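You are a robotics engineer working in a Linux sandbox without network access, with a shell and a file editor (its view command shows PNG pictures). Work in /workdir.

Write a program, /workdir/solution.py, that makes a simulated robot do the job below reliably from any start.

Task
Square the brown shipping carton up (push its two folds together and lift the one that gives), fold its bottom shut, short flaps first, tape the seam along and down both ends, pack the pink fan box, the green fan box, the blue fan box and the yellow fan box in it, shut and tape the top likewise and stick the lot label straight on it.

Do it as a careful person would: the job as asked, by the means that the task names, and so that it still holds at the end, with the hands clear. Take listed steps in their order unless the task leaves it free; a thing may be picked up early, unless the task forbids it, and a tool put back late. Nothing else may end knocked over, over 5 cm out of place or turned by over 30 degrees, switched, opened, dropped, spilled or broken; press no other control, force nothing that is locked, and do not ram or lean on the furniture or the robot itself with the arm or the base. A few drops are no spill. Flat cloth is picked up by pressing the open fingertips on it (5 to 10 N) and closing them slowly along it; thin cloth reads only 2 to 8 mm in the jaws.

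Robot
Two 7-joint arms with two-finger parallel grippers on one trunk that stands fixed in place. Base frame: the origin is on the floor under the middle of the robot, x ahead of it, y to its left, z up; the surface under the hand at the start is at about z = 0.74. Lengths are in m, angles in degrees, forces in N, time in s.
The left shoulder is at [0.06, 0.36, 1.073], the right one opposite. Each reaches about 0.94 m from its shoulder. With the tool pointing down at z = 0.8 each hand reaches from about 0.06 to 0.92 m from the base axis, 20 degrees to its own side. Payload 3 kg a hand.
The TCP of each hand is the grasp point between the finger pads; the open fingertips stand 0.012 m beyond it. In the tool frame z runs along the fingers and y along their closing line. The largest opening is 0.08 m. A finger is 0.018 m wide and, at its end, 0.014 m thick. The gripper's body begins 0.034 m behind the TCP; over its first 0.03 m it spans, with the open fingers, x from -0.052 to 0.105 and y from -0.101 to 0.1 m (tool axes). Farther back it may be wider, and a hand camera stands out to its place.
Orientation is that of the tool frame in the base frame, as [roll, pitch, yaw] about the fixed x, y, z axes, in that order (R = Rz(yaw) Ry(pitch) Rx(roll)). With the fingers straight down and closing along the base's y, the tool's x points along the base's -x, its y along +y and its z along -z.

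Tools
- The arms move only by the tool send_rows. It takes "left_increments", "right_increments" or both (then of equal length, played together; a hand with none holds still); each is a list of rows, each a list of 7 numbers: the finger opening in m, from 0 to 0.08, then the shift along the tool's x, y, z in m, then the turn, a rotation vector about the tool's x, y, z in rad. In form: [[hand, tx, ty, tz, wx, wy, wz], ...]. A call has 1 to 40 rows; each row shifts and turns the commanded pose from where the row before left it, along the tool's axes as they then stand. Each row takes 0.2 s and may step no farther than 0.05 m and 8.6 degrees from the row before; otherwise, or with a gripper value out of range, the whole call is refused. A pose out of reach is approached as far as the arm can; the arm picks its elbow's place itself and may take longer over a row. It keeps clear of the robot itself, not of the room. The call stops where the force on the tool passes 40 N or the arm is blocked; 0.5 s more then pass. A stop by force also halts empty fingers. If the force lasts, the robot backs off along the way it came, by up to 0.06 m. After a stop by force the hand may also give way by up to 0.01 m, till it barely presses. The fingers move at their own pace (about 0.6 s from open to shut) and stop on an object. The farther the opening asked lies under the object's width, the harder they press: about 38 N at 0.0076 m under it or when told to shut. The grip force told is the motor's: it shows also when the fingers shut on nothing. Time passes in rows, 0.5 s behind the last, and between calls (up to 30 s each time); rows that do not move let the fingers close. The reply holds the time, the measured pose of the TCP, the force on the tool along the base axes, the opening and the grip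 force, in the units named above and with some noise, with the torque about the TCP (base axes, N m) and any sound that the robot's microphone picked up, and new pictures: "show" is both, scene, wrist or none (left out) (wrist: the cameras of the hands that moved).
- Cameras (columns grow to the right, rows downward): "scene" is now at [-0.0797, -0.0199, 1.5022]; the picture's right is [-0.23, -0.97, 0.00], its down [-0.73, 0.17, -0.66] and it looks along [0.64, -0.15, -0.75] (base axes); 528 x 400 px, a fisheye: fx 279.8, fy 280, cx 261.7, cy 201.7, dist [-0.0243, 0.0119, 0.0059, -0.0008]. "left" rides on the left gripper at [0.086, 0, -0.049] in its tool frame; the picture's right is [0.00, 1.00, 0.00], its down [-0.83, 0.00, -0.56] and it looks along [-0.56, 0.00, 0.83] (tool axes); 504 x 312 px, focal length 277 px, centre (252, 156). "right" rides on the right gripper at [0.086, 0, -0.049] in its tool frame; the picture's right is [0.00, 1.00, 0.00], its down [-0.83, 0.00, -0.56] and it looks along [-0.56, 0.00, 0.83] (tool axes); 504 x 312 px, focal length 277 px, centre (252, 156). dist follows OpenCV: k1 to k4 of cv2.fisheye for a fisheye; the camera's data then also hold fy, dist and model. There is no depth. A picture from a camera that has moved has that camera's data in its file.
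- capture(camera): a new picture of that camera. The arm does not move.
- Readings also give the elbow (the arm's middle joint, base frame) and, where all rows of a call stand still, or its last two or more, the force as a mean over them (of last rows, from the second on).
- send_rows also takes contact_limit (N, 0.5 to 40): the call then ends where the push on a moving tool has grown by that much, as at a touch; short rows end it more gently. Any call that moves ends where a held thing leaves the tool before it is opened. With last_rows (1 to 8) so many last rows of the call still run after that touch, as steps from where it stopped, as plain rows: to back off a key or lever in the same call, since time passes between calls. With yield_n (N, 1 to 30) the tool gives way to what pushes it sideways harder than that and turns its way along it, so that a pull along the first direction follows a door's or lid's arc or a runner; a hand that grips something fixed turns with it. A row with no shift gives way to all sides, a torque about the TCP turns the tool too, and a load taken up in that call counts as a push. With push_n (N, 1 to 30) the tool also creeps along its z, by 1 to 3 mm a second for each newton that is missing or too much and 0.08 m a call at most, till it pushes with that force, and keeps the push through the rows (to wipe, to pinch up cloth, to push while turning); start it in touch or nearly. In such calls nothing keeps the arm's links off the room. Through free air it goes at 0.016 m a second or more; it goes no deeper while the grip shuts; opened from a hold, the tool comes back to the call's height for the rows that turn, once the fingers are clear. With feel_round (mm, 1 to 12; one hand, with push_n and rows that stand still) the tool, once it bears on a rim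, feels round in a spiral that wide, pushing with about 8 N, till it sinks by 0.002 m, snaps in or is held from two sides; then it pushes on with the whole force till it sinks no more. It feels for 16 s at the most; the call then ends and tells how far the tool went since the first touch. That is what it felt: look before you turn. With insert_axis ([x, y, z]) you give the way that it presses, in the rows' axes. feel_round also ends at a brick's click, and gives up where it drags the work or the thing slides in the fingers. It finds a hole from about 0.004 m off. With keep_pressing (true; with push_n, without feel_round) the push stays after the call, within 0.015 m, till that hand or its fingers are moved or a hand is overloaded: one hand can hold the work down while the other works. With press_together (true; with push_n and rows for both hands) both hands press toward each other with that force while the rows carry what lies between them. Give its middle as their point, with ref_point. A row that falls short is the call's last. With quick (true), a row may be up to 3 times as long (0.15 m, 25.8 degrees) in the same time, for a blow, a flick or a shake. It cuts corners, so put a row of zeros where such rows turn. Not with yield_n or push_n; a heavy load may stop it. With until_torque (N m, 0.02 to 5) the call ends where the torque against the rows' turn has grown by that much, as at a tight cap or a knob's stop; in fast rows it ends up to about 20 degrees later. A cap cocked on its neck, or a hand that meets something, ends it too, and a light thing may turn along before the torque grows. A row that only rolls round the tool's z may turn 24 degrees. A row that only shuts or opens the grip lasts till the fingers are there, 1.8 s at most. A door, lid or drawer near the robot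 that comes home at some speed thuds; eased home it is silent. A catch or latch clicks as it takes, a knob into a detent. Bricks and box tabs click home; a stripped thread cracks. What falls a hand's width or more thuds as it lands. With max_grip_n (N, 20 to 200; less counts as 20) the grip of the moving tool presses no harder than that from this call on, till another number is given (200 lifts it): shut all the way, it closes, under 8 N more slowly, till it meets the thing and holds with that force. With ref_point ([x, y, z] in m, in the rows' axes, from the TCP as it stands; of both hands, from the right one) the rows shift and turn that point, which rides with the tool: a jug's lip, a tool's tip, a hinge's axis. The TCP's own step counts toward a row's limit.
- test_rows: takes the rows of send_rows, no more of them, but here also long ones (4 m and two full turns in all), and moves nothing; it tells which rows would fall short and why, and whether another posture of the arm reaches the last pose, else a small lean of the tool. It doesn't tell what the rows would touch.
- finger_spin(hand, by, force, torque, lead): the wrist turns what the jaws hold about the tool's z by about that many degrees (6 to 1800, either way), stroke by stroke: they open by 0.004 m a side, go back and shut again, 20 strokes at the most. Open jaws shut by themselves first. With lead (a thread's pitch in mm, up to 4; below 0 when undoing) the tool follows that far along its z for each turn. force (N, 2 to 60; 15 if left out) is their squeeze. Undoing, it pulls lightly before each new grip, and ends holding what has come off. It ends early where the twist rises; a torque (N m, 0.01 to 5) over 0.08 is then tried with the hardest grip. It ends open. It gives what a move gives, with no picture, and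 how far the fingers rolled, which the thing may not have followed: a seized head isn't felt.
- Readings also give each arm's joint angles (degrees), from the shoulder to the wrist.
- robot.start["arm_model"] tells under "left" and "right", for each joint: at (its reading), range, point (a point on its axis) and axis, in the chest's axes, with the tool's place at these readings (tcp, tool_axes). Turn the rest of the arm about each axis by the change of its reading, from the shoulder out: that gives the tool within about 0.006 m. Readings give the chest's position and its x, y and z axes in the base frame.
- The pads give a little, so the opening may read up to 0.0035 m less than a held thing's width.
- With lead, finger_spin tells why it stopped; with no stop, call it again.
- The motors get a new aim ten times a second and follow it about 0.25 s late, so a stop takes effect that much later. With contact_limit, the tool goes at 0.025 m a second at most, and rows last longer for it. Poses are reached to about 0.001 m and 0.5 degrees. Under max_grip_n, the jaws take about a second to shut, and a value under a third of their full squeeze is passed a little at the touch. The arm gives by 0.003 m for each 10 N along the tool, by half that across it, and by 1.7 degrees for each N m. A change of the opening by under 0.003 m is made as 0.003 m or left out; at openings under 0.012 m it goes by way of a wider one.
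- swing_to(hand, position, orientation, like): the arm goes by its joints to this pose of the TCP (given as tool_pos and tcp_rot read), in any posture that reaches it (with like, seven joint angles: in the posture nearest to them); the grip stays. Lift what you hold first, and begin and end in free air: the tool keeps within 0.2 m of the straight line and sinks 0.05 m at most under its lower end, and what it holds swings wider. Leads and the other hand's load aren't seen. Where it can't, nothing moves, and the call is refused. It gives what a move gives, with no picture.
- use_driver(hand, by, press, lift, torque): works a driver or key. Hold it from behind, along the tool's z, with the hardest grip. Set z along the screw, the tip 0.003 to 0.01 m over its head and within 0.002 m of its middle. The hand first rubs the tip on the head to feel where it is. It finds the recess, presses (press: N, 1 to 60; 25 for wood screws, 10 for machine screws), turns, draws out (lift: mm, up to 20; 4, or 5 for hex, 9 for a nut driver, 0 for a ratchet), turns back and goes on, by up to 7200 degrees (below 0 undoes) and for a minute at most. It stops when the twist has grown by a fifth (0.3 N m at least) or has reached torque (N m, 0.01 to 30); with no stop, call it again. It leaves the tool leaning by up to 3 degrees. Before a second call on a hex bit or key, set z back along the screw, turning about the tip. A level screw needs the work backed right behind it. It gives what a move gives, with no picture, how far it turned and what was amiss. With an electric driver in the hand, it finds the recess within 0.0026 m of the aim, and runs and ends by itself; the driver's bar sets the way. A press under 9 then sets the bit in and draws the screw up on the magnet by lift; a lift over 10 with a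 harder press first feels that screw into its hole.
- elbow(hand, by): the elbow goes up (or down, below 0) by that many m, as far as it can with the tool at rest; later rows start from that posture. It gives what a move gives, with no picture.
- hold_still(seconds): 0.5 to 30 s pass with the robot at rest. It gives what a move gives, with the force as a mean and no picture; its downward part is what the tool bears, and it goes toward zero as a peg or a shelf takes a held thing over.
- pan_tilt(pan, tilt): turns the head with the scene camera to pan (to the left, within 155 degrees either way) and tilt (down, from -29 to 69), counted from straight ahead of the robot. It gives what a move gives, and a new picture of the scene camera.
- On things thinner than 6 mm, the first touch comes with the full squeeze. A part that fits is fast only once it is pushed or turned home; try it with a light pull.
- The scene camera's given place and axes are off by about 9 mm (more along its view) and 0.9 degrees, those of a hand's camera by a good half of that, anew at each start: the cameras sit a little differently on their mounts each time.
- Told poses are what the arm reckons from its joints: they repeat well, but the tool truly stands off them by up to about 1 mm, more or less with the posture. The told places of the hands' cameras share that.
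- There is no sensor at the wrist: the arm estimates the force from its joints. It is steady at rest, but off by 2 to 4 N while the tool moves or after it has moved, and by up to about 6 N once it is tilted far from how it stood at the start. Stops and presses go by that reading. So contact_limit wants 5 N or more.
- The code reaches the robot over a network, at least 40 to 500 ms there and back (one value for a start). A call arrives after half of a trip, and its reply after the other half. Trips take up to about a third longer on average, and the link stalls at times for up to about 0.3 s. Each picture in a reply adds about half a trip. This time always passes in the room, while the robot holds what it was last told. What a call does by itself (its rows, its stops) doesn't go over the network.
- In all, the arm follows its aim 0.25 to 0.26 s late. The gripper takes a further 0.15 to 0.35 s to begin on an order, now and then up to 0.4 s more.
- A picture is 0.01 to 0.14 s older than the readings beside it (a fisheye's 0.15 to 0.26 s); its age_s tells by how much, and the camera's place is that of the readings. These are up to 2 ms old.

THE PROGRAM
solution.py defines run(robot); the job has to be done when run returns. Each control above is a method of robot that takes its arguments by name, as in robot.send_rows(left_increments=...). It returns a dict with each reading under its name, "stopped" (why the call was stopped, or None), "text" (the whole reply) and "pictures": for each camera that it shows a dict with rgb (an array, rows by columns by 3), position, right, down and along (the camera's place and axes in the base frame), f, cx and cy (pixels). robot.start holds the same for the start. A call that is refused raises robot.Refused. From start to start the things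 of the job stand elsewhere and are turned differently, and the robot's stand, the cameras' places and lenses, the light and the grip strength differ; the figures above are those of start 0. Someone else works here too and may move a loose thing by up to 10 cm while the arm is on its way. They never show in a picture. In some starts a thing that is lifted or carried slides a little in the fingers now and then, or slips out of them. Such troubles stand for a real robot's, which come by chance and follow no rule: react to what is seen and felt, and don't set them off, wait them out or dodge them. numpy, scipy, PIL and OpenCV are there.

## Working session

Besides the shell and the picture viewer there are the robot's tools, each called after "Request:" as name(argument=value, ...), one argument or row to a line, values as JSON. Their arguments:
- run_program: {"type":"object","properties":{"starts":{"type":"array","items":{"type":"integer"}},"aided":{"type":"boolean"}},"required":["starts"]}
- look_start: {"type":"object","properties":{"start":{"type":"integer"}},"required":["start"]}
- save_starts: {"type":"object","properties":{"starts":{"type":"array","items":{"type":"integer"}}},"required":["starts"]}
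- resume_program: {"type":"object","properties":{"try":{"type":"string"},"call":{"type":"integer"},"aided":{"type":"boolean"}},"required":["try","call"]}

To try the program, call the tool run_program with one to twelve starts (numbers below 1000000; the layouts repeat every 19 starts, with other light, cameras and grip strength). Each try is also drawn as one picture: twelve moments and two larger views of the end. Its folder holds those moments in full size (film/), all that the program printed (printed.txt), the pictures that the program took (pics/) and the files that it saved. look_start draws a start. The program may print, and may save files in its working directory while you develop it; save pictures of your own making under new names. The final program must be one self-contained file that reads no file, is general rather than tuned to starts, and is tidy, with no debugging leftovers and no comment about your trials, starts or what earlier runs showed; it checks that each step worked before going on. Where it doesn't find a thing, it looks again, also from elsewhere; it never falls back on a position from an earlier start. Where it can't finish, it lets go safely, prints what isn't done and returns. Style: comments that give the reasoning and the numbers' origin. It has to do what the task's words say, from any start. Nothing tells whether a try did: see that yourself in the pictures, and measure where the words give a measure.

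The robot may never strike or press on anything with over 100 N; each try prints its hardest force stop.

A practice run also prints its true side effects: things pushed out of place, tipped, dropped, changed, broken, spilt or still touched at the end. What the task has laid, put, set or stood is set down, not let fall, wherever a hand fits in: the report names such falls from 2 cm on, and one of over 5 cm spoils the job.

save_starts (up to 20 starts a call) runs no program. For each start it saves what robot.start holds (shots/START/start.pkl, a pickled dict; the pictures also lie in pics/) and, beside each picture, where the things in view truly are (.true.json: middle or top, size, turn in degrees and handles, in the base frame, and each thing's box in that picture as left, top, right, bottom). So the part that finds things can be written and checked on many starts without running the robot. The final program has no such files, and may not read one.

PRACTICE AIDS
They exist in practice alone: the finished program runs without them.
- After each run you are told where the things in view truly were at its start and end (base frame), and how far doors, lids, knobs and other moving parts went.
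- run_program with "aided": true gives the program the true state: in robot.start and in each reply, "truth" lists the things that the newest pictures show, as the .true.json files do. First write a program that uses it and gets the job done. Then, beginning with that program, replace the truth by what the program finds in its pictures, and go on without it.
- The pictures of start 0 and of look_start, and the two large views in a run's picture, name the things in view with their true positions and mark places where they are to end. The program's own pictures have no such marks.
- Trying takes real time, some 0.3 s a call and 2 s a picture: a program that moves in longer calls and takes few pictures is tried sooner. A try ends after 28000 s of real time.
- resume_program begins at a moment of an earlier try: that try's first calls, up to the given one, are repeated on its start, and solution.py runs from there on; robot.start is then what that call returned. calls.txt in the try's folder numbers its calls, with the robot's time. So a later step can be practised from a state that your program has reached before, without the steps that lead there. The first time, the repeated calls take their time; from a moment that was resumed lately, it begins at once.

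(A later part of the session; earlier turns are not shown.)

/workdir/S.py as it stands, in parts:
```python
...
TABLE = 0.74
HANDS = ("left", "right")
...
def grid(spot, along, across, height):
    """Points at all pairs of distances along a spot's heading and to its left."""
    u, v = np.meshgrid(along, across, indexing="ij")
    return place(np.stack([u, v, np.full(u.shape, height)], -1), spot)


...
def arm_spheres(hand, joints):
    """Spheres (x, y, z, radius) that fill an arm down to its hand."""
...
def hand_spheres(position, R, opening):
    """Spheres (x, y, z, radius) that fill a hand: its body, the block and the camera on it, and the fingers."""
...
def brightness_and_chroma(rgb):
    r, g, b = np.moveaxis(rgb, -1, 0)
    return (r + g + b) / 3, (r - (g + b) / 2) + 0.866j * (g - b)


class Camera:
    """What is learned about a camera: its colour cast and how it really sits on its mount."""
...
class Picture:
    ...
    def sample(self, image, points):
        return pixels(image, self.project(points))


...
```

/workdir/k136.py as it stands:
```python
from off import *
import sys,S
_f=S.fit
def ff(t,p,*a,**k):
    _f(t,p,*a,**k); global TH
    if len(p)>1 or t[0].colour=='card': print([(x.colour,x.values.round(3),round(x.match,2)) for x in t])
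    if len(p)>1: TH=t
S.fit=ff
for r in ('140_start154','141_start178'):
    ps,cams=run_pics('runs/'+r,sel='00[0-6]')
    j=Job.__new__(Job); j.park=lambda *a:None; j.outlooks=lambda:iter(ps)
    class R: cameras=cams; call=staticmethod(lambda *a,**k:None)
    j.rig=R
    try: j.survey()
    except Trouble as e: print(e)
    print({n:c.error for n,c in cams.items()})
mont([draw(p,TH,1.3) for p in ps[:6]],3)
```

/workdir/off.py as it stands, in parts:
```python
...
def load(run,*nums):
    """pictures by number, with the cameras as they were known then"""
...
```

```bash
cd /workdir && sed -n 1,222p src/g_job.py
```

```text
# ---------------------------------------------------------------- the job

OPEN, FOLDED, SHUT = (0, 0, 0, 0), (88, 50, 88, 50), (90, 90, 90, 90)
# For each box in turn: the end it goes to, where it is set down, and where its inner side is then pushed to.
PLACES = ((-1, 0.027, 0.07), (1, 0.027, 0.07), (-1, 0.027, 0.024), (1, 0.022, None))
# Each hand sees its half of the table from three sides: the point looked at, and the headings.
VIEWS = {"left": ((0.54, 0.08, TABLE), (-170, -80, 30)), "right": ((0.54, -0.35, TABLE), (170, 80, -30))}


def joints_for(hand, pose, wrist=None):
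    """The best posture for a pose, or the one whose last joint is nearest to an angle."""
    options = [joints for joints, _ in postures(hand, *pose[:2]) or postures(hand, *within_reach(hand, pose)[:2])]
    if not options:
        raise Trouble(f"the {hand} arm cannot reach {pose.position.round(2)}")
    return options[0] if wrist is None else min(options, key=lambda joints: abs(joints[6] - wrist))


def both(make, *keys):
    """The two hands' paths through the poses `make(side, *key)`."""
    return {hand: [make(side, *key) for key in keys] for hand, side in SIDE.items()}


def found(thing, share=0.5):
    """A rightly placed shape finds edges under 0.7 to 1 of its outline, a wrong one under far less."""
    return thing.match > share and thing.evidence >= 12


class Job:
    def __init__(self, robot):
        self.rig = Rig(robot)
        self.table = self.carton = self.gun = self.label = self.leaflet = self.work = None  # spots
        self.boxes, self.offered = {}, None  # the spots of the fan boxes on the table, and the last one taken to the carton
        self.stance, self.skew, self.flaps = None, 0, OPEN  # the flat carton has no stance
        self.pictures = []  # those of the latest look
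        self.gun_home, self.gun_out, self.hold = None, False, NOMINAL_HOLD  # it is out from being lifted till it is back home
        self.label_on, self.label_across = "feeder", None  # then in the "hand", then on the "carton"
        self.put_back = None  # how to get rid of what a hand holds, should trouble come

    # ------------------------------------------------------------ getting about

    def swing(self, **goals):
        """Swings each hand to its (pose, posture). One that finds no way tries again when the other has moved or parked."""
        rig = self.rig
        for hand in [hand for hand, goal in goals.items() if not rig.swing(hand, *goal)]:
            for idle in set(HANDS) - set(goals):
                if rig.aim[idle].position[2] > CLEAR_Z - 0.01 and rig.opening(idle) > 0.07:
                    rig.swing(idle, PARK[idle], joints_for(idle, PARK[idle]))
            if not rig.swing(hand, *goals[hand]):
                raise Trouble(f"the {hand} arm finds no way to {goals[hand][0].position.round(2)}")

    def glide(self, step=0.04, **poses):
        """Straight through free air; an arm that winds itself up to a joint's end while still far off swings the rest."""
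        try:
            self.rig.move(**poses, step=step)
        except FellShort:
            self.swing(**{hand: (pose, joints_for(hand, pose)) for hand, pose in poses.items()
                          if math.dist(pose.position, self.rig.aim[hand].position) > 0.04})

    def rise(self, *hands, to=CLEAR_Z):
        low = {hand: within_reach(hand, self.rig.aim[hand].raised(to)) for hand in hands if self.rig.aim[hand].position[2] < to - 0.005}
        if low:
            self.glide(**low)

    def fly(self, over=CLEAR_Z, wrist=None, **paths):
        """Up to a height, through free air and down to the start of each hand's path, and along it."""
        self.rise(*paths, to=over)
        starts = {hand: path if isinstance(path, Pose) else path[0] for hand, path in paths.items()}
        self.swing(**{hand: (within_reach(hand, pose.raised(max(over, pose.position[2]))), joints_for(hand, pose, wrist))
                      for hand, pose in starts.items()})
        self.rig.move(**paths)

    def carry(self, hand, pose, over=CLEAR_Z):
        """Takes what a hand holds to a pose, level with it or higher, and turning the way that the wrist's last joint allows."""
        rig = self.rig
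        height = max(pose.position[2], rig.aim[hand].position[2])
        start, above = (within_reach(hand, end.raised(height)).opened(0) for end in (rig.aim[hand], pose))
        rig.move(**{hand: start}, step=0.02)
        change = joints_for(hand, pose) - rig.joints(hand)
        half = rot(Z, SIDE[hand] * (change[6] - change[0] - change[2]) / 2)
        middle = between(start._replace(R=half @ start.R), above._replace(R=half.T @ above.R), 0.5)
        for way in ([within_reach(hand, middle), above], [above]):
            with contextlib.suppress(FellShort):
                return rig.move(**{hand: [*way, pose.opened(0)]}, step=0.03)
        self.fly(**{hand: pose.opened(0)}, over=over)

    def park(self, *hands):
        away = {hand: PARK[hand] for hand in hands if np.linalg.norm(self.rig.aim[hand].position - PARK[hand].position) > 0.005}
        if away:
            self.fly(**away)

    def let_go(self):
        """After trouble the hands draw back along their fingers, put back what they hold and go to their parking places."""
        rig = self.rig
        for hand in HANDS:
            with contextlib.suppress(Trouble):
                pose = rig.aim[hand] = rig.pose(hand).opened(rig.aim[hand].opening)
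                if pose.position[2] < CLEAR_Z - 0.005:
                    rig.move(**{hand: pose.moved(Z * 0.01 - pose.R[:, 2] * 0.03)}, step=0.01, loose=True)
        for _ in range(3):
            with contextlib.suppress(Trouble):
                if self.put_back:
                    self.put_back()
                self.put_back = None
        for hand in HANDS:
            with contextlib.suppress(Trouble):
                if self.put_back and rig.opening(hand) > rig.aim[hand].opening + 0.016:
                    self.lower_load(hand)
                self.park(hand)

    def lower_load(self, hand):
        """What cannot be put back is set down on whatever lies under it."""
        with contextlib.suppress(Trouble):
            self.rig.move(**{hand: self.rig.aim[hand].raised(GUN_Z)}, step=0.005, contact_limit=10)
        self.rig.grip(hand, 0.066)
        self.put_back = None

    # ------------------------------------------------------------ looking

    def outlooks(self, views=VIEWS):
        """Pictures of the table from one place after another, for as long as they are asked for."""
        self.park(*HANDS)
        yield self.rig.picture("scene")
        for hand, (target, yaws) in views.items():
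            for yaw in yaws:
                self.fly(**{hand: within_reach(hand, gaze(np.array(target), yaw, 0.48))})
                yield self.rig.picture(hand)
            self.park(hand)

    def locate(self, what, finder, pictures=(), share=0.5):
        """Searches the whole table for a thing, in the given pictures and then in new ones."""
        for picture in itertools.chain(pictures, self.outlooks()):
            with contextlib.suppress(Trouble):
                thing = finder(picture, self.table)
                fit([thing], [picture])
                if found(thing, share):
                    self.park(*HANDS)
                    return thing
        raise Trouble(f"{what} was not found")

    def locate_box(self, colour, pictures=()):
        """Of a box's two headings, the one nearer to ahead suits the wrist's last joint."""
        box = self.locate(f"the {colour} fan box", partial(find_box, colour), pictures)
        box.values[2] = wrap(box.values[2] + 10, 180) - 10
        return box

    def refit(self, thing, *cameras, steps=(0.02, 0.02, 10), variants=((),)):
        """Fits a thing to new pictures. Someone may have moved it by 0.1 m, so the search starts all round."""
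        self.pictures = [self.rig.picture(name) for name in cameras]
        shifts = (0, -0.04, 0.04, -0.08, 0.08)
        guesses = [(*shifted(thing.spot, along, left), *more) for along in shifts for left in shifts for more in variants]
        rim = table_rim(self.table) if thing.colour in BOX_COLOURS else None  # the floor may have a box's colour
        search(thing, self.pictures, guesses, steps, rim=rim)
        fit([thing], self.pictures)
        return found(thing)

    def still_there(self, thing, *cameras):
        """From close up a camera sees so little of a thing that a search would slide along it, so it is only fitted."""
        fit([thing], [self.rig.picture(name) for name in cameras], (0.01, 0.005, 0.003))
        return found(thing)

    def survey(self):
        """Finds everything, and learns how the cameras sit on their mounts from seeing it all from many sides."""
        self.rig.call("pan_tilt", pan=-12, tilt=48)
        pictures = list(self.outlooks())
        for share in (0.15, 0.5):  # till the head camera's error is known, shapes fit badly and may be 0.05 off
            self.table = find_table(pictures[0])
            carton = self.locate("the flat carton", find_flat_carton, pictures, share)
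            gun, label = self.locate("the tape gun", find_gun, pictures), self.locate("the label", find_label, pictures)
            boxes = [self.locate_box(colour, pictures) for colour in BOX_COLOURS]
            if crease_side(carton.spot, pictures[:1]) < 0:
                carton.values[2] += 180
            fit([carton, gun, label, *boxes], pictures, (0.03, 0.02, 0.008, 0.004), list(self.rig.cameras.values()))
        if not all(found(thing, 0.65) for thing in (carton, gun, label)):
            raise Trouble("the pictures of the table do not agree")
        self.table = find_table(pictures[0])
        leaflet = find_leaflet(pictures[0], self.table)
        fit([leaflet], pictures[:1])
        self.carton, self.gun, self.label, self.leaflet = carton.spot, gun.spot, label.spot, leaflet.spot
        self.carton[2] = 85 + wrap(self.carton[2] - 85)
        self.boxes, self.gun_home = {box.colour: box.spot for box in boxes}, self.gun

    def carton_shape(self):
        if self.stance is None:
            return lying("card", FLAT_CARTON, self.carton)
        return made_up(self.stance, self.carton, self.flaps, self.skew)

    def measure(self):
        """Looks at the carton with the head and from beyond both ends, and takes its spot, skew and flaps from that."""
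        flat = self.stance is None
        for turn in (0, -30, 30):
            carton = self.carton_shape()
            seen_as = (*self.carton[:2], (85 if flat else self.carton[2]) + turn)
            views = {hand: within_reach(hand, watching(side, seen_as, 0.8 if flat else 0.87)) for hand, side in SIDE.items()}
            self.fly(left=views["left"].opened(0 if self.label_on == "hand" else 0.08), right=views["right"])
            steps = (0.02, 0.02, 10) if flat else (0.02, 0.02, 10, 0 if self.stance.shut else 8, 20, 20, 20, 20)
            skews = [(skew,) for skew in (0, 25, 50, 70, 85)] if self.stance == TUBE else [()]  # it may have sunk back
            if self.refit(carton, "scene", *HANDS, steps=steps, variants=skews):
                break
        else:
            if not flat:
                raise Trouble("the carton does not stand as it should")
            carton = self.locate("the flat carton", find_flat_carton)
        self.carton = aligned(carton.spot, self.carton)
        if not flat:
            self.skew, self.flaps = carton.values[3], np.minimum(carton.values[4:], 90)

    def confirm(self):
        """A last look before the hands touch the carton."""
        carton = self.carton_shape()
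        carton.spread[3:] = 1
        if not (self.refit(carton, "scene") or self.refit(carton, "scene", *HANDS)) or apart(carton.spot, self.carton) > 0.02:
            raise Trouble("the carton is not where it was")

    # ------------------------------------------------------------ making room

    def fixed_blocks(self, but=None):
        """What has to stay where it is."""
        gun = [] if but == "gun" else [fallen_gun_block(self.gun)] if self.gun_out else gun_blocks(self.gun)
        return feeder_blocks(self.label) + leaflet_blocks(self.leaflet) + gun
```

```bash
cd /workdir && cat src/b_vision.py
```

```text
# ---------------------------------------------------------------- pictures
# Hue, its tolerance and the least saturation of each colour, after the grey table has been made neutral.

COLOURS = {"card": (28, 10, 0.25), "gun": (15, 23, 0.62), "red": (2, 12, 0.62), "pink": (-18, 12, 0.2),
           "green": (139, 25, 0.18), "blue": (-152, 20, 0.22), "yellow": (49, 9, 0.33)}
BOX_COLOURS = ("pink", "green", "blue", "yellow")


def brightness_and_chroma(rgb):
    r, g, b = np.moveaxis(rgb, -1, 0)
    return (r + g + b) / 3, (r - (g + b) / 2) + 0.866j * (g - b)


class Camera:
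    """What is learned about a camera: its colour cast and how it really sits on its mount."""

    def __init__(self, name):
        self.cast = None
        self.error = np.zeros(6)  # shift (m) and rotation vector (rad), in the camera's own axes
        self.spread = np.repeat([0.009, 0.016] if name == "scene" else [0.005, 0.009], 3)


class Picture:
    def __init__(self, camera, data, spheres=()):
        self.camera, self.data = camera, data
        self.told_axes = Rotation.from_matrix(np.column_stack([data["right"], data["down"], data["along"]]))
        rgb = cv2.GaussianBlur(data["rgb"].astype(np.float32), (0, 0), 0.7)
        bright, chroma = brightness_and_chroma(rgb)
        grey = (abs(chroma) < 0.2 * bright) & (bright > 40) & (bright < 230)
        if camera.cast is None:
            camera.cast = np.median(rgb[grey] / bright[grey][:, None], 0)
        self.bright, self.chroma = brightness_and_chroma(rgb / camera.cast)
        self.clear = np.ones(bright.shape, np.uint8)
        self.hide(spheres)
        # Light and dark are judged against the table within the arms' reach.
        ahead = grid((0, 0, 0), np.arange(0.5, 0.76, 0.01), np.arange(-0.6, 0.26, 0.01), TABLE)
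        levels = self.sample(bright, ahead)[self.sample(grey * self.clear, ahead) > 0.99]
        self.grey_level = float(np.median(levels if len(levels) > 100 else bright))

    def pose(self):
        error = self.camera.error
        return (self.data["position"] + self.told_axes.apply(error[:3]),
                (self.told_axes * Rotation.from_rotvec(error[3:])).as_matrix())

    def project(self, points):
        position, R = self.pose()
        x, y, z = np.moveaxis((points - position) @ R, -1, 0)
        d = self.data
        if d.get("model") == "fisheye":
            radius = np.maximum(np.hypot(x, y), 1e-9)
            angle = np.arctan2(radius, z)
            scale = angle * np.polyval([*d["dist"][::-1], 1], angle ** 2) / radius
        else:
            scale = 1 / np.maximum(z, 0.005)
        return np.stack([d["cx"] + d["f"] * x * scale, d["cy"] + d.get("fy", d["f"]) * y * scale], -1)

    def hide(self, spheres):
        """Marks what the robot's spheres cover, with a seam of a quarter of their radius."""
        position, R = self.pose()
        circle = np.array([heading(a) for a in range(0, 360, 30)])
        for *centre, radius in spheres:
            sight = centre - position
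            if np.linalg.norm(sight) > 2 * radius and unit(sight) @ R[:, 2] > 0.3:
                rim = centre + (1.25 * radius + 0.003) * circle @ frame(unit(sight), Z + 0.3 * X).T
                cv2.fillConvexPoly(self.clear, np.int32(self.project(rim)), 0)

    def mask(self, colour):
        if colour in COLOURS:
            hue, tolerance, saturation = COLOURS[colour]
            turned = self.chroma * np.exp(-1j * math.radians(hue))
            return (abs(np.angle(turned, deg=True)) < tolerance) & (turned.real > saturation * self.bright + 2)
        low, high = {"dark": (0, 0.55), "table": (0.6, 1.4), "white": (1.5, 99)}[colour]
        level = self.bright / self.grey_level
        return (level > low) & (level < high) & (abs(self.chroma) < 0.2 * self.bright + 12 * (colour == "dark"))

    def signal(self, colour):
        """How much of a colour a pixel holds. It is linear in the pixel, so a blurred edge lies at half height."""
        if colour == "white":
            return self.bright
        hue, tolerance, _ = COLOURS[colour]
        turned = self.chroma * np.exp(-1j * math.radians(hue))
        off_hue = np.maximum(abs(turned.imag) - sind(tolerance) * turned.real, 0)
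        return np.maximum(turned.real - 4 * off_hue, 0)

    def silhouette(self, quads):
        rims = quads[:, :, None] + (np.roll(quads, -1, 1) - quads)[:, :, None] * np.arange(3)[:, None] / 3
        image = np.zeros(self.clear.shape, np.uint8)
        for rim in np.int32(np.round(self.project(rims.reshape(len(quads), -1, 3)) * 8)):
            cv2.fillPoly(image, [rim], 1, shift=3)
        return image

    def inside(self, rim):
        """The pixels inside a closed line of points."""
        return cv2.fillPoly(np.zeros_like(self.clear), [np.int32(self.project(rim))], 1)

    def sample(self, image, points):
        return pixels(image, self.project(points))


def pixels(image, uv):
    flat = np.float32(uv).reshape(-1, uv.shape[-2], 2)
    return cv2.remap(np.float32(image), flat, None, cv2.INTER_LINEAR).reshape(uv.shape[:-1])


# ---------------------------------------------------------------- fitting shapes to pictures

class Thing:
    """A shape of known size: `shape(values)` gives its quads. The first three values are mostly its spot."""

    def __init__(self, colour, shape, values=(0, 0, 0), spread=(0.05, 0.05, 20)):
        self.colour, self.shape = colour, shape
        self.values, self.spread = np.array(values, float), np.array(spread, float)
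        self.match, self.evidence = 0.0, 0

    @property
    def spot(self):
        return self.values[:3].copy()

    def quads(self):
        return self.shape(self.values)


def outline(thing, picture, reach):
    """Looks for the thing's edge across its modelled outline, up to `reach` (m) to either side.

    Gives the number of outline points in view, and for those where an edge was found: their place in the model
    (corner, next corner, share of the way), the outward direction and the edge's pixel.
    """
    corners = thing.quads()
    first = np.arange(corners.size // 3)
    second = np.roll(first.reshape(-1, 4), -1, 1).ravel()
    silhouette, corners = picture.silhouette(corners), corners.reshape(-1, 3)
    _, once = np.unique(np.round(corners[first] + corners[second], 5), axis=0, return_index=True)
    counts = np.ceil(np.linalg.norm(corners[first] - corners[second], axis=1)[once] / 0.008).astype(int)
    first, second = np.repeat(first[once], counts), np.repeat(second[once], counts)
    share = np.concatenate([(np.arange(n) + 0.5) / n for n in counts if n])[:, None]
    points = corners[first] * (1 - share) + corners[second] * share
    uv = picture.project(points)
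    along = picture.project(points + 0.01 * (corners[second] - corners[first])) - uv
    normal = along[:, ::-1] * [1, -1] / (np.linalg.norm(along, axis=1, keepdims=True) + 1e-9)
    sides = pixels(silhouette, uv[:, None] + normal[:, None] * [[-1.8], [1.8]])
    normal *= np.sign(sides[:, :1] - sides[:, 1:])
    in_view = pixels(picture.clear, uv[:, None] + normal[:, None] * [[-4], [4]]).min(1) > 0.99
    keep = np.flatnonzero((abs(sides[:, 0] - sides[:, 1]) > 0.9) & in_view)
    if not len(keep):
        return 0, None
    span = max(2.0, reach * picture.data["f"] / np.linalg.norm(points[keep].mean(0) - picture.data["position"]))
    steps = np.arange(-math.ceil(span) - 3, math.ceil(span) + 3.1, 0.5)
    line = uv[keep, None] + normal[keep, None] * steps[:, None]
    profile = pixels(picture.signal(thing.colour), line)
    inside, outside = profile[:, :-12], profile[:, 12:]
    is_edge = ((pixels(picture.mask(thing.colour), line)[:, 2:-10] > 0.5) & (pixels(picture.clear, line)[:, 12:] > 0.99)
               & (outside < (0.75 if thing.colour == "white" else 0.4) * inside))
    strength = (profile[:, 4:-8] - profile[:, 8:-4]) * is_edge * (1 - 0.5 * (steps[6:-6] / steps[-1]) ** 2)
    best = strength.argmax(1)
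    found = (strength.max(1) > 3) & (best > 0) & (best < strength.shape[1] - 1)
    # The edge is the centroid of the fall within 2.5 pixels of its steepest place.
    window = best[:, None] + np.arange(1, 12)
    fall = np.maximum(-np.diff(np.take_along_axis(profile, window, 1)), 0) ** 2 + 1e-9
    offset = ((steps[window[:, :-1]] + 0.25) * fall).sum(1) / fall.sum(1)
    seen, keep = len(keep), keep[found]
    edge = uv[keep] + normal[keep] * offset[found, None]
    return seen, (first[keep], second[keep], share[keep], normal[keep], edge)


def fit(things, pictures, reaches=(0.02, 0.008, 0.004), cameras=()):
    """Moves the things, and the given cameras on their mounts, till the outlines lie on the pictures' edges.

    Afterwards a thing's `match` is the share of its outline in view that lies on an edge.
    """
    parts = [thing.values for thing in things] + [camera.error for camera in cameras]
    spread = np.concatenate([owner.spread for owner in (*things, *cameras)])
    expected = np.concatenate([thing.values for thing in things] + [np.zeros(6) for _ in cameras])

    def misses(thing, views):
        corners, result = thing.quads().reshape(-1, 3), [np.zeros(0)]
        for picture, (_, edges) in zip(pictures, views):
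            if edges:
                first, second, share, normal, edge = edges
                uv = picture.project(corners[first] * (1 - share) + corners[second] * share)
                result.append(((uv - edge) * normal).sum(1))
        return np.concatenate(result)

    def residuals(scaled, scale):
        values = expected + scaled * spread
        for part, new in zip(parts, np.split(values, np.cumsum([len(part) for part in parts])[:-1])):
            part[:] = new
        miss = np.concatenate([misses(thing, views) for thing, views in zip(things, outlines)])
        return np.concatenate([np.sign(miss) * np.sqrt(np.log1p((miss / scale) ** 2)) * scale, scaled])

    for reach in reaches:
        outlines = [[outline(thing, picture, reach) for picture in pictures] for thing in things]
        scale = max(0.7, 150 * reach)  # pixels beyond which an edge is taken for a stray one
        start = (np.concatenate(parts) - expected) / spread
        residuals(least_squares(residuals, start, args=(scale,), max_nfev=12, ftol=1e-4).x, scale)
    for thing, views in zip(things, outlines):
        # An edge counts within 1.7 pixels, or within 0.0015 m from close up.
        sharpness = max(picture.data["f"] / np.linalg.norm(thing.quads().mean((0, 1)) - picture.data["position"]) for picture in pictures)
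        thing.evidence = int((abs(misses(thing, views)) < max(1.7, 0.0015 * sharpness)).sum())
        thing.match = thing.evidence / max(1, sum(seen for seen, _ in views))


def climb(score, guesses, steps, turn=0):
    """From the best of some guesses to better values, one at a time and by ever smaller steps.

    The first two values step along axes turned by an angle: a long thing has to slide along itself.
    """
    best = max(guesses, key=score)
    moves = np.array([step * move for step, move in zip(steps, np.eye(len(best))) if step])
    moves[:, :2] = moves[:, :2] @ rot(Z, turn)[:2, :2].T
    for size in (1, 0.5, 0.25):
        for _ in range(12):
            better = max([best, *(best + moves * size), *(best - moves * size)], key=score)
            if better is best:
                break
            best = better
    return best


def hulls(mask):
    """The patches of a mask, each filled out to its convex hull."""
    image = np.uint8(mask)
    for contour in cv2.findContours(image, cv2.RETR_EXTERNAL, cv2.CHAIN_APPROX_SIMPLE)[0]:
        cv2.fillConvexPoly(image, cv2.convexHull(contour), 1)
    return image


def search(thing, pictures, guesses, steps=(0.02, 0.02, 10), mask=None, rim=None):
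    """Gives a thing the values whose silhouettes cover most of its colour. A guess may leave out the last values."""
    def gain_of(picture):
        coloured, elsewhere = picture.mask(thing.colour) if mask is None else mask, -0.6
        counted = picture.clear if rim is None else picture.clear * picture.inside(rim)
        if thing.colour in BOX_COLOURS:  # print and glare cover much of a fan box, but its outline is convex
            coloured, elsewhere = hulls(coloured * counted), -0.6 * ~picture.mask("white")
        return np.float32(np.where(coloured, 1, elsewhere) * counted)

    def score(values):
        quads = thing.shape(values)
        return sum(cv2.sumElems(cv2.copyTo(gain, picture.silhouette(quads)))[0] for picture, gain in zip(pictures, gains))

    gains = [gain_of(picture) for picture in pictures]
    guesses = [np.concatenate([guess, thing.values[len(guess):]]) for guess in guesses]
    thing.values[:] = climb(score, guesses, steps, thing.values[2] if thing.colour in BOX_COLOURS else 0)
```

```bash
cd /workdir && sed -i "s/for r in ('140_start154','141_start178')/for r in sys.argv[1:]/" k136.py && python k136.py 141_start161 142_start161 2>&1 | cut -c1-520; grep -n "def find_table" -A32 src/d_things.py
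```

```text
numpy/_core/fromnumeric.py:3860: RuntimeWarning: Mean of empty slice.
  return _methods._mean(a, axis=axis, dtype=dtype,
numpy/_core/_methods.py:136: RuntimeWarning: invalid value encountered in divide
  ret = um.true_divide(
[('card', array([ 0.591, -0.217, 90.315]), 0.99)]
[('card', array([ 0.595, -0.22 , 89.763]), 0.96), ('gun', array([ 0.638, -0.562,  9.937]), 0.91), ('white', array([ 0.745,  0.08 , -0.445]), 0.99), ('pink', array([0.56 , 0.066, 0.023]), 0.84), ('green', array([0.561, 0.144, 1.93 ]), 0.8), ('blue', array([ 0.565,  0.296, 58.461]), 0.92), ('yellow', array([ 0.694,  0.222, 56.328]), 0.87)]
[('card', array([ 0.595, -0.22 , 89.669]), 0.99)]
[('card', array([ 0.595, -0.22 , 89.77 ]), 0.96), ('gun', array([ 0.639, -0.562,  9.936]), 0.91), ('white', array([ 0.746,  0.08 , -0.458]), 0.99), ('pink', array([0.56 , 0.066, 0.031]), 0.84), ('green', array([0.561, 0.144, 1.935]), 0.8), ('blue', array([ 0.565,  0.296, 58.47 ]), 0.92), ('yellow', array([ 0.694,  0.222, 56.33 ]), 0.87)]
{'scene': array([-0.0012, -0.0113,  0.0004, -0.0074,  0.004 ,  0.0079]), 'left': array([-0.0006, -0.0001, -0.0043,  0.0053, -0.0032,  0.0091]), 'right': array([0.0051, 0.0044, 0.0049, 0.0036, 0.0011, 0.0016])}
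[('card', array([ 0.591, -0.217, 90.315]), 0.99)]
[('card', array([ 0.596, -0.219, 89.952]), 0.55), ('gun', array([ 0.64 , -0.558,  9.788]), 0.26), ('white', array([ 0.745,  0.081, -0.152]), 0.99), ('pink', array([0.56 , 0.066, 0.387]), 0.68), ('green', array([0.56 , 0.144, 2.142]), 0.79), ('blue', array([ 0.564,  0.296, 58.684]), 0.92), ('yellow', array([ 0.693,  0.222, 56.625]), 0.87)]
[('card', array([ 0.596, -0.219, 89.903]), 0.99)]
[('card', array([ 0.596, -0.219, 89.952]), 0.55), ('gun', array([ 0.64 , -0.559,  9.765]), 0.26), ('white', array([ 0.745,  0.081, -0.153]), 0.99), ('pink', array([0.56 , 0.066, 0.384]), 0.69), ('green', array([0.56 , 0.144, 2.143]), 0.79), ('blue', array([ 0.564,  0.296, 58.692]), 0.93), ('yellow', array([ 0.693,  0.222, 56.632]), 0.87)]
the pictures of the table do not agree
{'scene': array([ 0.0006, -0.0073,  0.0036, -0.0029,  0.0007,  0.0053]), 'left': array([-0.0022, -0.0002, -0.0035,  0.0049,  0.0001,  0.0047]), 'right': array([0., 0., 0., 0., 0., 0.])}
90:def find_table(picture):
91-    """The table's near left corner and its heading away from the robot.
92-
93-    In front, the grey top ends in a dark band; on the left it ends where anything else begins.
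94-    """
95-    top, dark = picture.mask("table") * picture.clear, (picture.bright < 0.5 * picture.grey_level) * picture.clear
96-    offsets = np.arange(0.15, 0.7, 0.002)
97-
98-    def front(angle):
99-        points = grid((0, 0, angle), offsets, np.arange(-0.7, 0.3, 0.01), TABLE)
100-        both = picture.sample(top, points)[6:] * picture.sample(dark, points)[:-6]
101-        return np.convolve(both.sum(1), np.ones(5) / 5, "same")
102-
103-    scores = {angle: front(angle) for angle in np.arange(-15, 15.1, 0.5)}
104-    angle = max(scores, key=lambda a: scores[a].max())
105-    if scores[angle].max() < 20:
106-        raise Trouble("the table's edge was not found")
107-    near = offsets[scores[angle].argmax() + 3]
108-    share = picture.sample(top, grid((0, 0, angle), near + np.arange(0.03, 0.4, 0.01), offsets, TABLE)).mean(0)
109-    left = offsets[np.cumsum(share - 0.3).argmax()]
110-    return np.array([*place([near, left, 0], (0, 0, angle))[:2], angle])
111-
112-
113-def over_table(table, height, depth=0.6):
114-    return grid(table, np.arange(0, depth, CELL), np.arange(-TABLE_WIDTH, -0.005, CELL), height)
115-
116-
117-def table_rim(table, depth=0.6):
118-    top = over_table(table, TABLE, depth)
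119-    return np.concatenate([top[0], top[:, -1], top[-1, ::-1], top[::-1, 0]])
120-
121-
122-def find(thing, picture, table, area, height, headings, depth=0.6):
```

```bash
cd /workdir && cat off.py | head -60; ls runs/142_start161 | head -30; cat src/c_rig.py
```

```text
from S import *
import pickle,glob,json
np.set_printoptions(precision=4, suppress=True, linewidth=200)
def start_pics(s):
    st=pickle.load(open(f'/workdir/shots/{s}/start.pkl','rb'))
    sp=np.concatenate([arm_spheres(h,st[h+'_joint angles']) for h in HANDS]+[hand_spheres(np.array(st[h+'_tool_pos']),down(0),0.08) for h in HANDS])
    return {n:Picture(Camera(n),d,sp) for n,d in st['pictures'].items()}
def run_pics(d,cams=None,sel='*'):
    cams=cams or {n:Camera(n) for n in('scene','left','right')}; out=[]
    for f in sorted(glob.glob(f'{d}/p{sel}_*.pkl')):
        k=pickle.load(open(f,'rb')); sp=np.concatenate([arm_spheres(h,k['joints'][h]) for h in HANDS]+[hand_spheres(*k['pose'][h]) for h in HANDS])
        p=Picture(cams[k['name']],k['data'],sp); p.k=k; p.tag=f.split('/')[-1][:-4]; t=k['truth'] or []
        p.truth={x['name']:x for x in (t['things'] if isinstance(t,dict) else t)}; out.append(p)
    return out,cams
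def draw(p,things,sc=2,extra=(),crop=None,edges=True):
    im=cv2.resize(p.data['rgb'][:,:,::-1],None,fx=sc,fy=sc,interpolation=cv2.INTER_CUBIC)
    cl=cv2.resize(p.clear,None,fx=sc,fy=sc,interpolation=cv2.INTER_NEAREST); im[cl==0]=im[cl==0]*0.6
    T=lambda uv:np.int32(((uv+0.5)*sc-0.5)*8)
    for t in things:
        for q in t.quads():
            r=(q[:,None]+(np.roll(q,-1,0)-q)[:,None]*np.arange(4)[:,None]/4).reshape(-1,3); cv2.polylines(im,[T(p.project(r))],True,(255,255,0),1,cv2.LINE_AA,3)
        if edges and t.colour!='dark':
            n,E=outline(t,p,0.006)
            if E:
                for uv in E[4]: cv2.circle(im,tuple(int(v) for v in T(uv)),8,(0,0,255),-1,cv2.LINE_AA,3)
    for P in extra: cv2.polylines(im,[T(p.project(P))],False,(0,255,0),1,cv2.LINE_AA,3)
    if crop: im=im[int(crop[1]*sc):int(crop[3]*sc),int(crop[0]*sc):int(crop[2]*sc)]
    cv2.putText(im,getattr(p,'tag',''),(3,14),0,0.5,(0,255,255),1)
    return im
def mont(ims,cols,out='/workdir/v/a.png'):
    H=max(i.shape[0] for i in ims);W=max(i.shape[1] for i in ims); rows=-(-len(ims)//cols); M=np.zeros((rows*H,cols*W,3),np.uint8)
    for k,i in enumerate(ims): M[k//cols*H:k//cols*H+i.shape[0],k%cols*W:k%cols*W+i.shape[1]]=i
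    cv2.imwrite(out,M)
def load(run,*nums):
    """pictures by number, with the cameras as they were known then"""
    out=[]
    for n in nums:
        f=glob.glob(f'/workdir/runs/{run}/p{n:03d}_*.pkl')[0]; k=pickle.load(open(f,'rb'))
        c=Camera(k['name']); c.cast,c.error=k['cams'][k['name']]
        sp=np.concatenate([arm_spheres(h,k['joints'][h]) for h in HANDS]+[hand_spheres(*k['pose'][h]) for h in HANDS])
        p=Picture(c,k['data'],sp); p.k=k; p.tag=f.split('/')[-1][:-4]; t=k['truth'] or []
        p.truth={x['name']:x for x in (t['things'] if isinstance(t,dict) else t)}; out.append(p)
    return out
calls.txt
film
film.png
log.txt
p000_scene.pkl
p001_left.pkl
p002_left.pkl
p003_left.pkl
p004_right.pkl
p005_right.pkl
p006_right.pkl
p007_scene.pkl
p008_left.pkl
p009_left.pkl
p010_left.pkl
p011_right.pkl
p012_right.pkl
p013_right.pkl
p014_scene.pkl
p015_left.pkl
p016_left.pkl
p017_left.pkl
p018_right.pkl
p019_right.pkl
p020_right.pkl
p021_scene.pkl
p022_left.pkl
p023_left.pkl
p024_left.pkl
p025_right.pkl


# ---------------------------------------------------------------- moving the robot

class Pose(NamedTuple):
    """A hand's place, orientation and opening; an opening of None stays as it is."""
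    position: np.ndarray
    R: np.ndarray
    opening: float = None

    def moved(self, shift):
        return self._replace(position=self.position + shift)

    def raised(self, z):
        return self.moved(Z * (z - self.position[2]))

    def opened(self, opening):
        return self._replace(opening=opening)

    def carrying(self, points):
        """Points of the pose's own frame in the base frame."""
        return points @ self.R.T + self.position


def tip_at(point, R, opening, x=0.0, y=0.0):
    """The pose that puts a point (x, y) of the plane of the fingertips at `point`."""
    return Pose(point - R @ [x, y, 0.012], R, opening)


def turned_about(pose, pivot, R):
    return Pose(pivot + R @ (pose.position - pivot), R @ pose.R, pose.opening)


def increment(start, goal):
    """The row that leads from one pose to another."""
    spin = Rotation.from_matrix(start.R.T @ goal.R).as_rotvec()
    opening = start.opening if goal.opening is None else goal.opening
    return [float(value) for value in (opening, *((goal.position - start.position) @ start.R), *spin)]


def between(start, goal, share):
    opening, *row = increment(start, goal)
    shift, spin = np.reshape(row, (2, 3)) * share
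    return Pose(start.position + start.R @ shift, start.R @ cv2.Rodrigues(spin)[0], opening)


# Among the things a hand sinks by no more than this a row: with the stop's delay, a blow then stays under 85 N.
SINK = 0.011


class Touched(Trouble):
    """The arm, or a hand with a contact limit, has met something."""


class Dropped(Trouble):
    """What a hand held has left it."""


class FellShort(Trouble):
    """An arm has come to the end of its reach or of a joint."""


class Refused(Trouble):
    """The robot has not taken a call."""


def trouble_of(stop):
    kinds = {"as much as was asked": Touched, "blocked": Touched, "left the tool": Dropped, "out of reach": FellShort}
    return next((kinds[words] for words in kinds if words in stop), Trouble)(f"a move ended early ({stop})")


class Rig:
    """The robot's calls, in terms of poses in the base frame."""

    def __init__(self, robot):
        self.robot, self.readings = robot, dict(robot.start)
        self.aim = {hand: self.pose(hand) for hand in HANDS}
        self.cameras = {name: Camera(name) for name in ("scene", *HANDS)}

    def call(self, control, **arguments):
        try:
            reply = getattr(self.robot, control)(**arguments)
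        except self.robot.Refused as refusal:
            raise Refused(f"the robot refused a call ({refusal})") from None
        self.readings.update(reply, heard=reply.get("heard") or "")
        return reply

    def pose(self, hand):
        R = Rotation.from_euler("xyz", self.readings[hand + "_tcp_rot"], degrees=True).as_matrix()
        return Pose(np.array(self.readings[hand + "_tool_pos"]), R, min(0.08, max(0.0, self.opening(hand))))

    def opening(self, hand):
        return self.readings[hand + "_opening"]

    def joints(self, hand):
        return np.array(self.readings[hand + "_joint angles"])

    def force(self, hand):
        return np.array(self.readings[hand + "_contact_force"])

    def wait(self, seconds):
        self.call("hold_still", seconds=seconds)

    def move(self, left=None, right=None, step=0.04, turn=7.5, loose=False, **options):
        """Straight moves through poses, both hands' in step, by at most `step` m and `turn` degrees a row.

        Any stop is trouble, except with `loose` that something has left the jaws.
        """
        paths = {hand: [path] if isinstance(path, Pose) else list(path)
                 for hand, path in zip(HANDS, (left, right)) if path is not None}
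        poses = {hand: [self.aim[hand]] for hand in paths}
        for i in range(max(map(len, paths.values()))):
            legs = {hand: (poses[hand][-1], path[min(i, len(path) - 1)]) for hand, path in paths.items()}
            sizes = [np.linalg.norm(np.reshape(increment(*leg)[1:], (2, 3)), axis=1) for leg in legs.values()]
            sinking = [start.position[2] - goal.position[2] for start, goal in legs.values() if goal.position[2] < 1.05]
            count = max(1, math.ceil(max(*np.max(sizes, 0) / [step, math.radians(turn)], max(sinking, default=0) / SINK) - 1e-6))
            for hand, leg in legs.items():
                poses[hand] += [between(*leg, (k + 1) / count) for k in range(count)]
        while len(poses[hand]) > 1:
            rows = {hand + "_increments": [increment(*pair) for pair in zip(way, way[1:41])] for hand, way in poses.items()}
            reply = self.call("send_rows", **rows, **options)
            stop = reply["stopped"] or next((key for key in reply if "out of reach" in key), None)
            row = re.search(r"row (\d+)", stop or "")
            poses = {hand: way[min(int(row[1]) if row else 40, len(way) - 1):] for hand, way in poses.items()}
            for hand, way in poses.items():
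                self.aim[hand] = self.pose(hand).opened(way[0].opening) if stop else way[0]
            if stop and loose and "left the tool" in stop:
                return self.move(**poses, step=step, turn=turn, loose=loose, **options)
            if stop:
                raise trouble_of(stop)

    def grip(self, hand, opening, force=200):
        """Opens or shuts the fingers, with at most this force, and gives the opening they come to."""
        self.move(**{hand: [self.aim[hand].opened(opening)] * 6}, max_grip_n=force, loose=True)
        return self.opening(hand)

    def swing(self, hand, pose, like):
        """Goes through free air to a pose, in the posture most like some joint angles, and tells if it got there.

        Where the way to that posture is barred the robot takes any other one, so the elbow's place is checked.
        """
        def go(position, R, joints):
            if abs(joints[1]) < 8:  # over an upright upper arm, a turned third joint would later lean the elbow sideways
                joints = np.array([joints[0] + joints[2], joints[1] * cosd(joints[2]), 0, *joints[3:]])
            angles = Rotation.from_matrix(R).as_euler("xyz", degrees=True)
            try:
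                reply = self.call("swing_to", hand=hand, position=position.tolist(), orientation=angles.tolist(), like=joints.tolist())
            except Refused:
                return False
            self.aim[hand] = self.pose(hand).opened(self.aim[hand].opening)
            if reply["stopped"]:
                raise trouble_of(reply["stopped"])
            return np.linalg.norm(reply[hand + "_elbow"] - arm_points(hand, joints)[0]) < 0.12

        like = min((joints for joints, _ in postures(hand, pose.position, pose.R)), key=partial(unlike, like), default=like)
        if go(pose.position, pose.R, like):
            return True
        # A wide change of the wrist strays too far from the straight line, so it is made in stages: with a stop half way,
        # fingers down, or with the sixth joint at 23 degrees, where the TCP lies on the axis that the wrist then turns about.
        ends, half_way = np.array([self.pose(hand).position, pose.position]), (like + self.joints(hand)) / 2
        middle = np.append(ends.mean(0)[:2], ends[:, 2].max() + 0.03)
        stops = [(middle, down(yaw), joints) for yaw in range(0, 360, 15) for joints, _ in postures(hand, middle, down(yaw))[:1]]
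        if any(go(*stop) and go(pose.position, pose.R, like) for stop in sorted(stops, key=lambda stop: unlike(stop[2], half_way))[:3]):
            return True
        for wrist in (self.joints(hand), (like + self.joints(hand)) / 2, like):
            joints = np.append(self.joints(hand)[:4], (wrist[4], 23, wrist[6]))
            *_, tcp, frames = arm_points(hand, joints)
            if tcp[2] > max(ends[:, 2].min() - 0.03, 1.06):
                go(tcp, frames[6], joints)
        return go(pose.position, pose.R, like)

    def lift_elbow(self, hand):
        """Rows let the elbow drift sideways, where the other arm needs the room; this sets it upright again."""
        with contextlib.suppress(Refused):
            self.call("elbow", hand=hand, by=0.3)

    def picture(self, name):
        data = self.call("capture", camera=name)["pictures"][name]
        robot = [arm_spheres(hand, self.joints(hand)) for hand in HANDS] + [hand_spheres(*self.pose(hand)) for hand in HANDS]
        return Picture(self.cameras[name], data, np.concatenate(robot))
```

View /workdir/v/a.png

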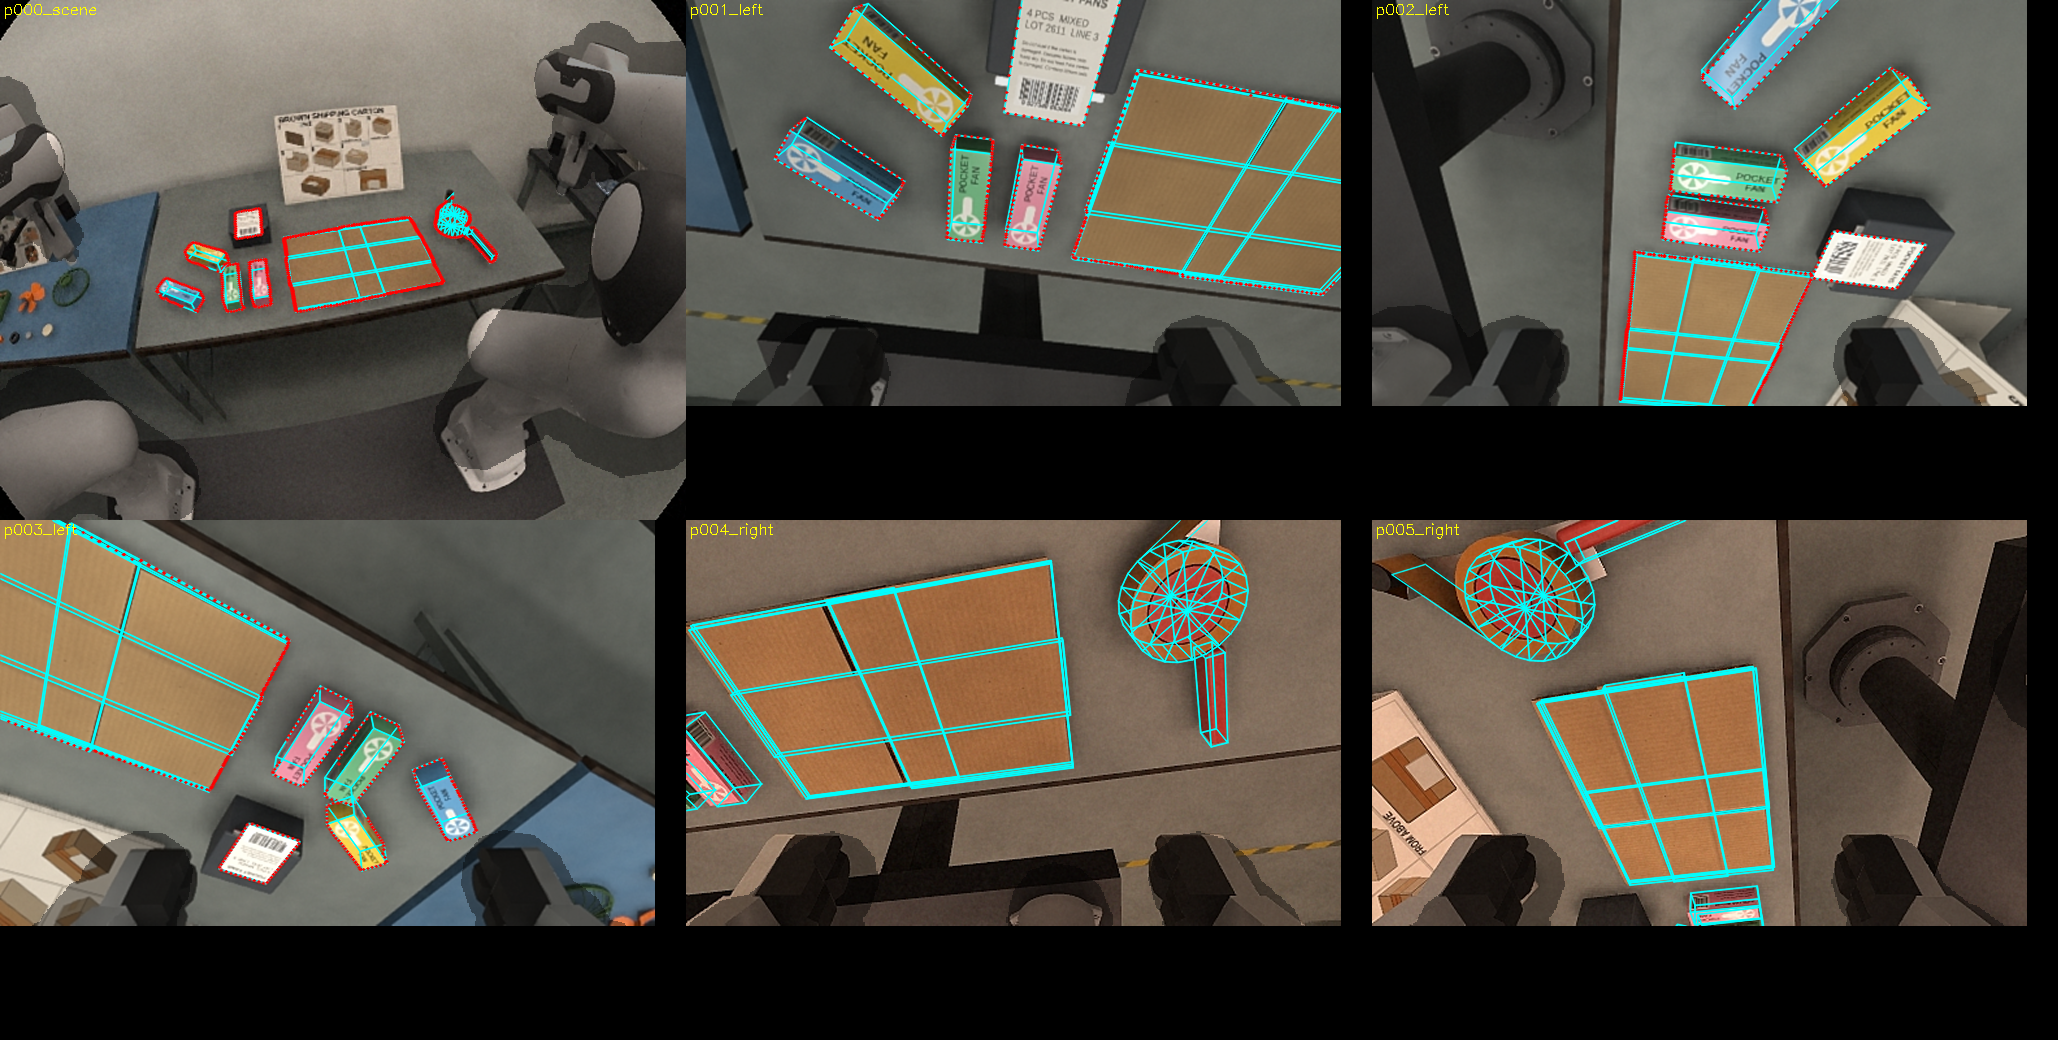

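```bash
cd /workdir && cat > k140.py <<'E'
from off import *
import warnings; warnings.simplefilter('ignore')
seen=set(); rows=[]
for d in sorted(glob.glob('runs/1[0-4]*_start*')):
    s=int(d.split('start')[1])
    if s in seen: continue
    fs=[glob.glob(f'{d}/p{n:03d}_{c}.pkl') for n,c in((0,'scene'),(1,'left'),(4,'right'))]
    if not all(fs): continue
    seen.add(s)
    for (f,) in fs:
        k=pickle.load(open(f,'rb')); c=Camera(k['name']); sp=np.concatenate([arm_spheres(h,k['joints'][h]) for h in HANDS]+[hand_spheres(*k['pose'][h]) for h in HANDS])
        p=Picture(c,k['data'],sp)
        rgb=cv2.GaussianBlur(k['data']['rgb'].astype(np.float32),(0,0),0.7)
        ahead = grid((0, 0, 0), np.arange(0.5, 0.76, 0.01), np.arange(-0.6, 0.26, 0.01), TABLE)
        ok=p.sample(p.clear,ahead)>0.99
        px=np.stack([p.sample(rgb[...,i],ahead)[ok] for i in range(3)],1)
        rows.append((s,k['name'],c.cast,px,rgb[::4,::4].reshape(-1,3),f))
pickle.dump(rows,open('casts.pkl','wb'))
ch=np.array([brightness_and_chroma(r[2])[1] for r in rows])
print(len(rows)); o=np.argsort(-np.nan_to_num(abs(ch),nan=9))
for i in o[:25]: print(rows[i][0],rows[i][1],rows[i][2].round(3),round(abs(ch[i]),3),round(np.angle(ch[i],deg=True)) if ch[i]==ch[i] else '', len(rows[i][3]))
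print(np.nanpercentile(abs(ch),[10,50,90]))
E
python k140.py
```

```text
255
161 right [1.109 1.004 0.888] 0.192 32 1755
144 left [1.093 1.018 0.889] 0.178 39 1562
61 left [0.886 1.055 1.059] 0.171 -179 1543
105 scene [0.9   1.017 1.086] 0.163 -158 2236
56 scene [1.082 1.018 0.901] 0.158 40 2236
163 right [1.059 1.044 0.897] 0.155 55 1746
173 right [1.066 1.034 0.899] 0.153 49 1744
61 right [0.899 1.046 1.054] 0.151 -178 1758
163 left [1.055 1.045 0.9  ] 0.15 57 1546
105 right [0.904 1.03  1.065] 0.146 -168 1749
105 left [0.909 1.021 1.07 ] 0.143 -163 1553
168 right [1.062 1.029 0.909] 0.139 48 1749
137 right [1.068 1.021 0.911] 0.139 43 1745
87 right [0.911 1.036 1.053] 0.135 -174 1744
144 scene [1.063 1.021 0.917] 0.13 44 2236
96 scene [1.06  1.022 0.918] 0.127 45 2236
144 right [1.051 1.029 0.92 ] 0.122 51 1764
42 scene [1.056 1.024 0.924] 0.12 47 2236
154 scene [1.057 1.021 0.925] 0.119 45 2236
122 right [1.052 1.023 0.923] 0.118 48 1748
163 scene [1.049 1.03  0.924] 0.117 52 2236
149 scene [1.062 1.014 0.93 ] 0.116 39 2236
25 scene [1.06  1.011 0.93 ] 0.114 38 2236
70 scene [1.054 1.02  0.929] 0.112 45 2236
173 scene [1.062 1.006 0.934] 0.111 34 2236
[0.036  0.0588 0.1096]
```

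```bash
cd /workdir && cat > k141.py <<'E'
from off import *
rows=pickle.load(open('casts.pkl','rb')); out=[]
for s,n,cast,px,rgb,f in rows:
    t=px/px.mean(1,keepdims=True)
    b=t[:,0]-t[:,2]
    seed=np.median(t[b<np.percentile(b,40)],0)
    br,ch=brightness_and_chroma(rgb/seed); g=(abs(ch)<0.2*br)&(br>40)&(br<230)
    new=np.median(rgb[g]/rgb[g].mean(1,keepdims=True),0)
    br,ch=brightness_and_chroma(px/seed); g=(abs(ch)<0.15*br)
    tab=np.median(t[g],0)
    C=lambda v:brightness_and_chroma(v)[1]
    out.append((abs(C(new)-C(cast)),abs(C(tab)-C(cast)),abs(C(seed)-C(tab)),abs(C(tab)),g.mean(),s,n))
for k in (0,1,2,3):
    out.sort(key=lambda r:-r[k]); print(k,[(r[5],r[6],round(r[k],3)) for r in out[:8]], np.median([r[k] for r in out]))
out.sort(key=lambda r:r[4]); print([(r[5],r[6],round(r[4],3)) for r in out[:8]])
E
python k141.py | sed 's/np.float[0-9]*//g'
```

```text
0 [(161, 'right', (0.106)), (105, 'scene', (0.007)), (168, 'right', (0.003)), (144, 'left', (0.003)), (56, 'scene', (0.002)), (61, 'left', (0.001)), (163, 'right', (0.001)), (105, 'right', (0.001))] 0.00017728622
1 [(161, 'right', (0.109)), (105, 'scene', (0.043)), (64, 'scene', (0.042)), (92, 'scene', (0.041)), (72, 'scene', (0.04)), (26, 'scene', (0.04)), (53, 'scene', (0.039)), (27, 'scene', (0.039))] 0.0064415084
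2 [(115, 'left', (0.024)), (96, 'left', (0.022)), (164, 'left', (0.022)), (77, 'left', (0.018)), (149, 'left', (0.016)), (134, 'left', (0.016)), (92, 'left', (0.015)), (39, 'left', (0.014))] 0.004629435
3 [(161, 'right', (0.299)), (105, 'scene', (0.204)), (144, 'left', (0.18)), (61, 'left', (0.171)), (163, 'right', (0.157)), (173, 'right', (0.152)), (105, 'right', (0.152)), (61, 'right', (0.151))] 0.060464527
[(161, 'right', (0.284)), (52, 'right', (0.29)), (66, 'right', (0.293)), (74, 'right', (0.298)), (27, 'right', (0.299)), (150, 'right', (0.3)), (28, 'right', (0.303)), (131, 'right', (0.304))]
```

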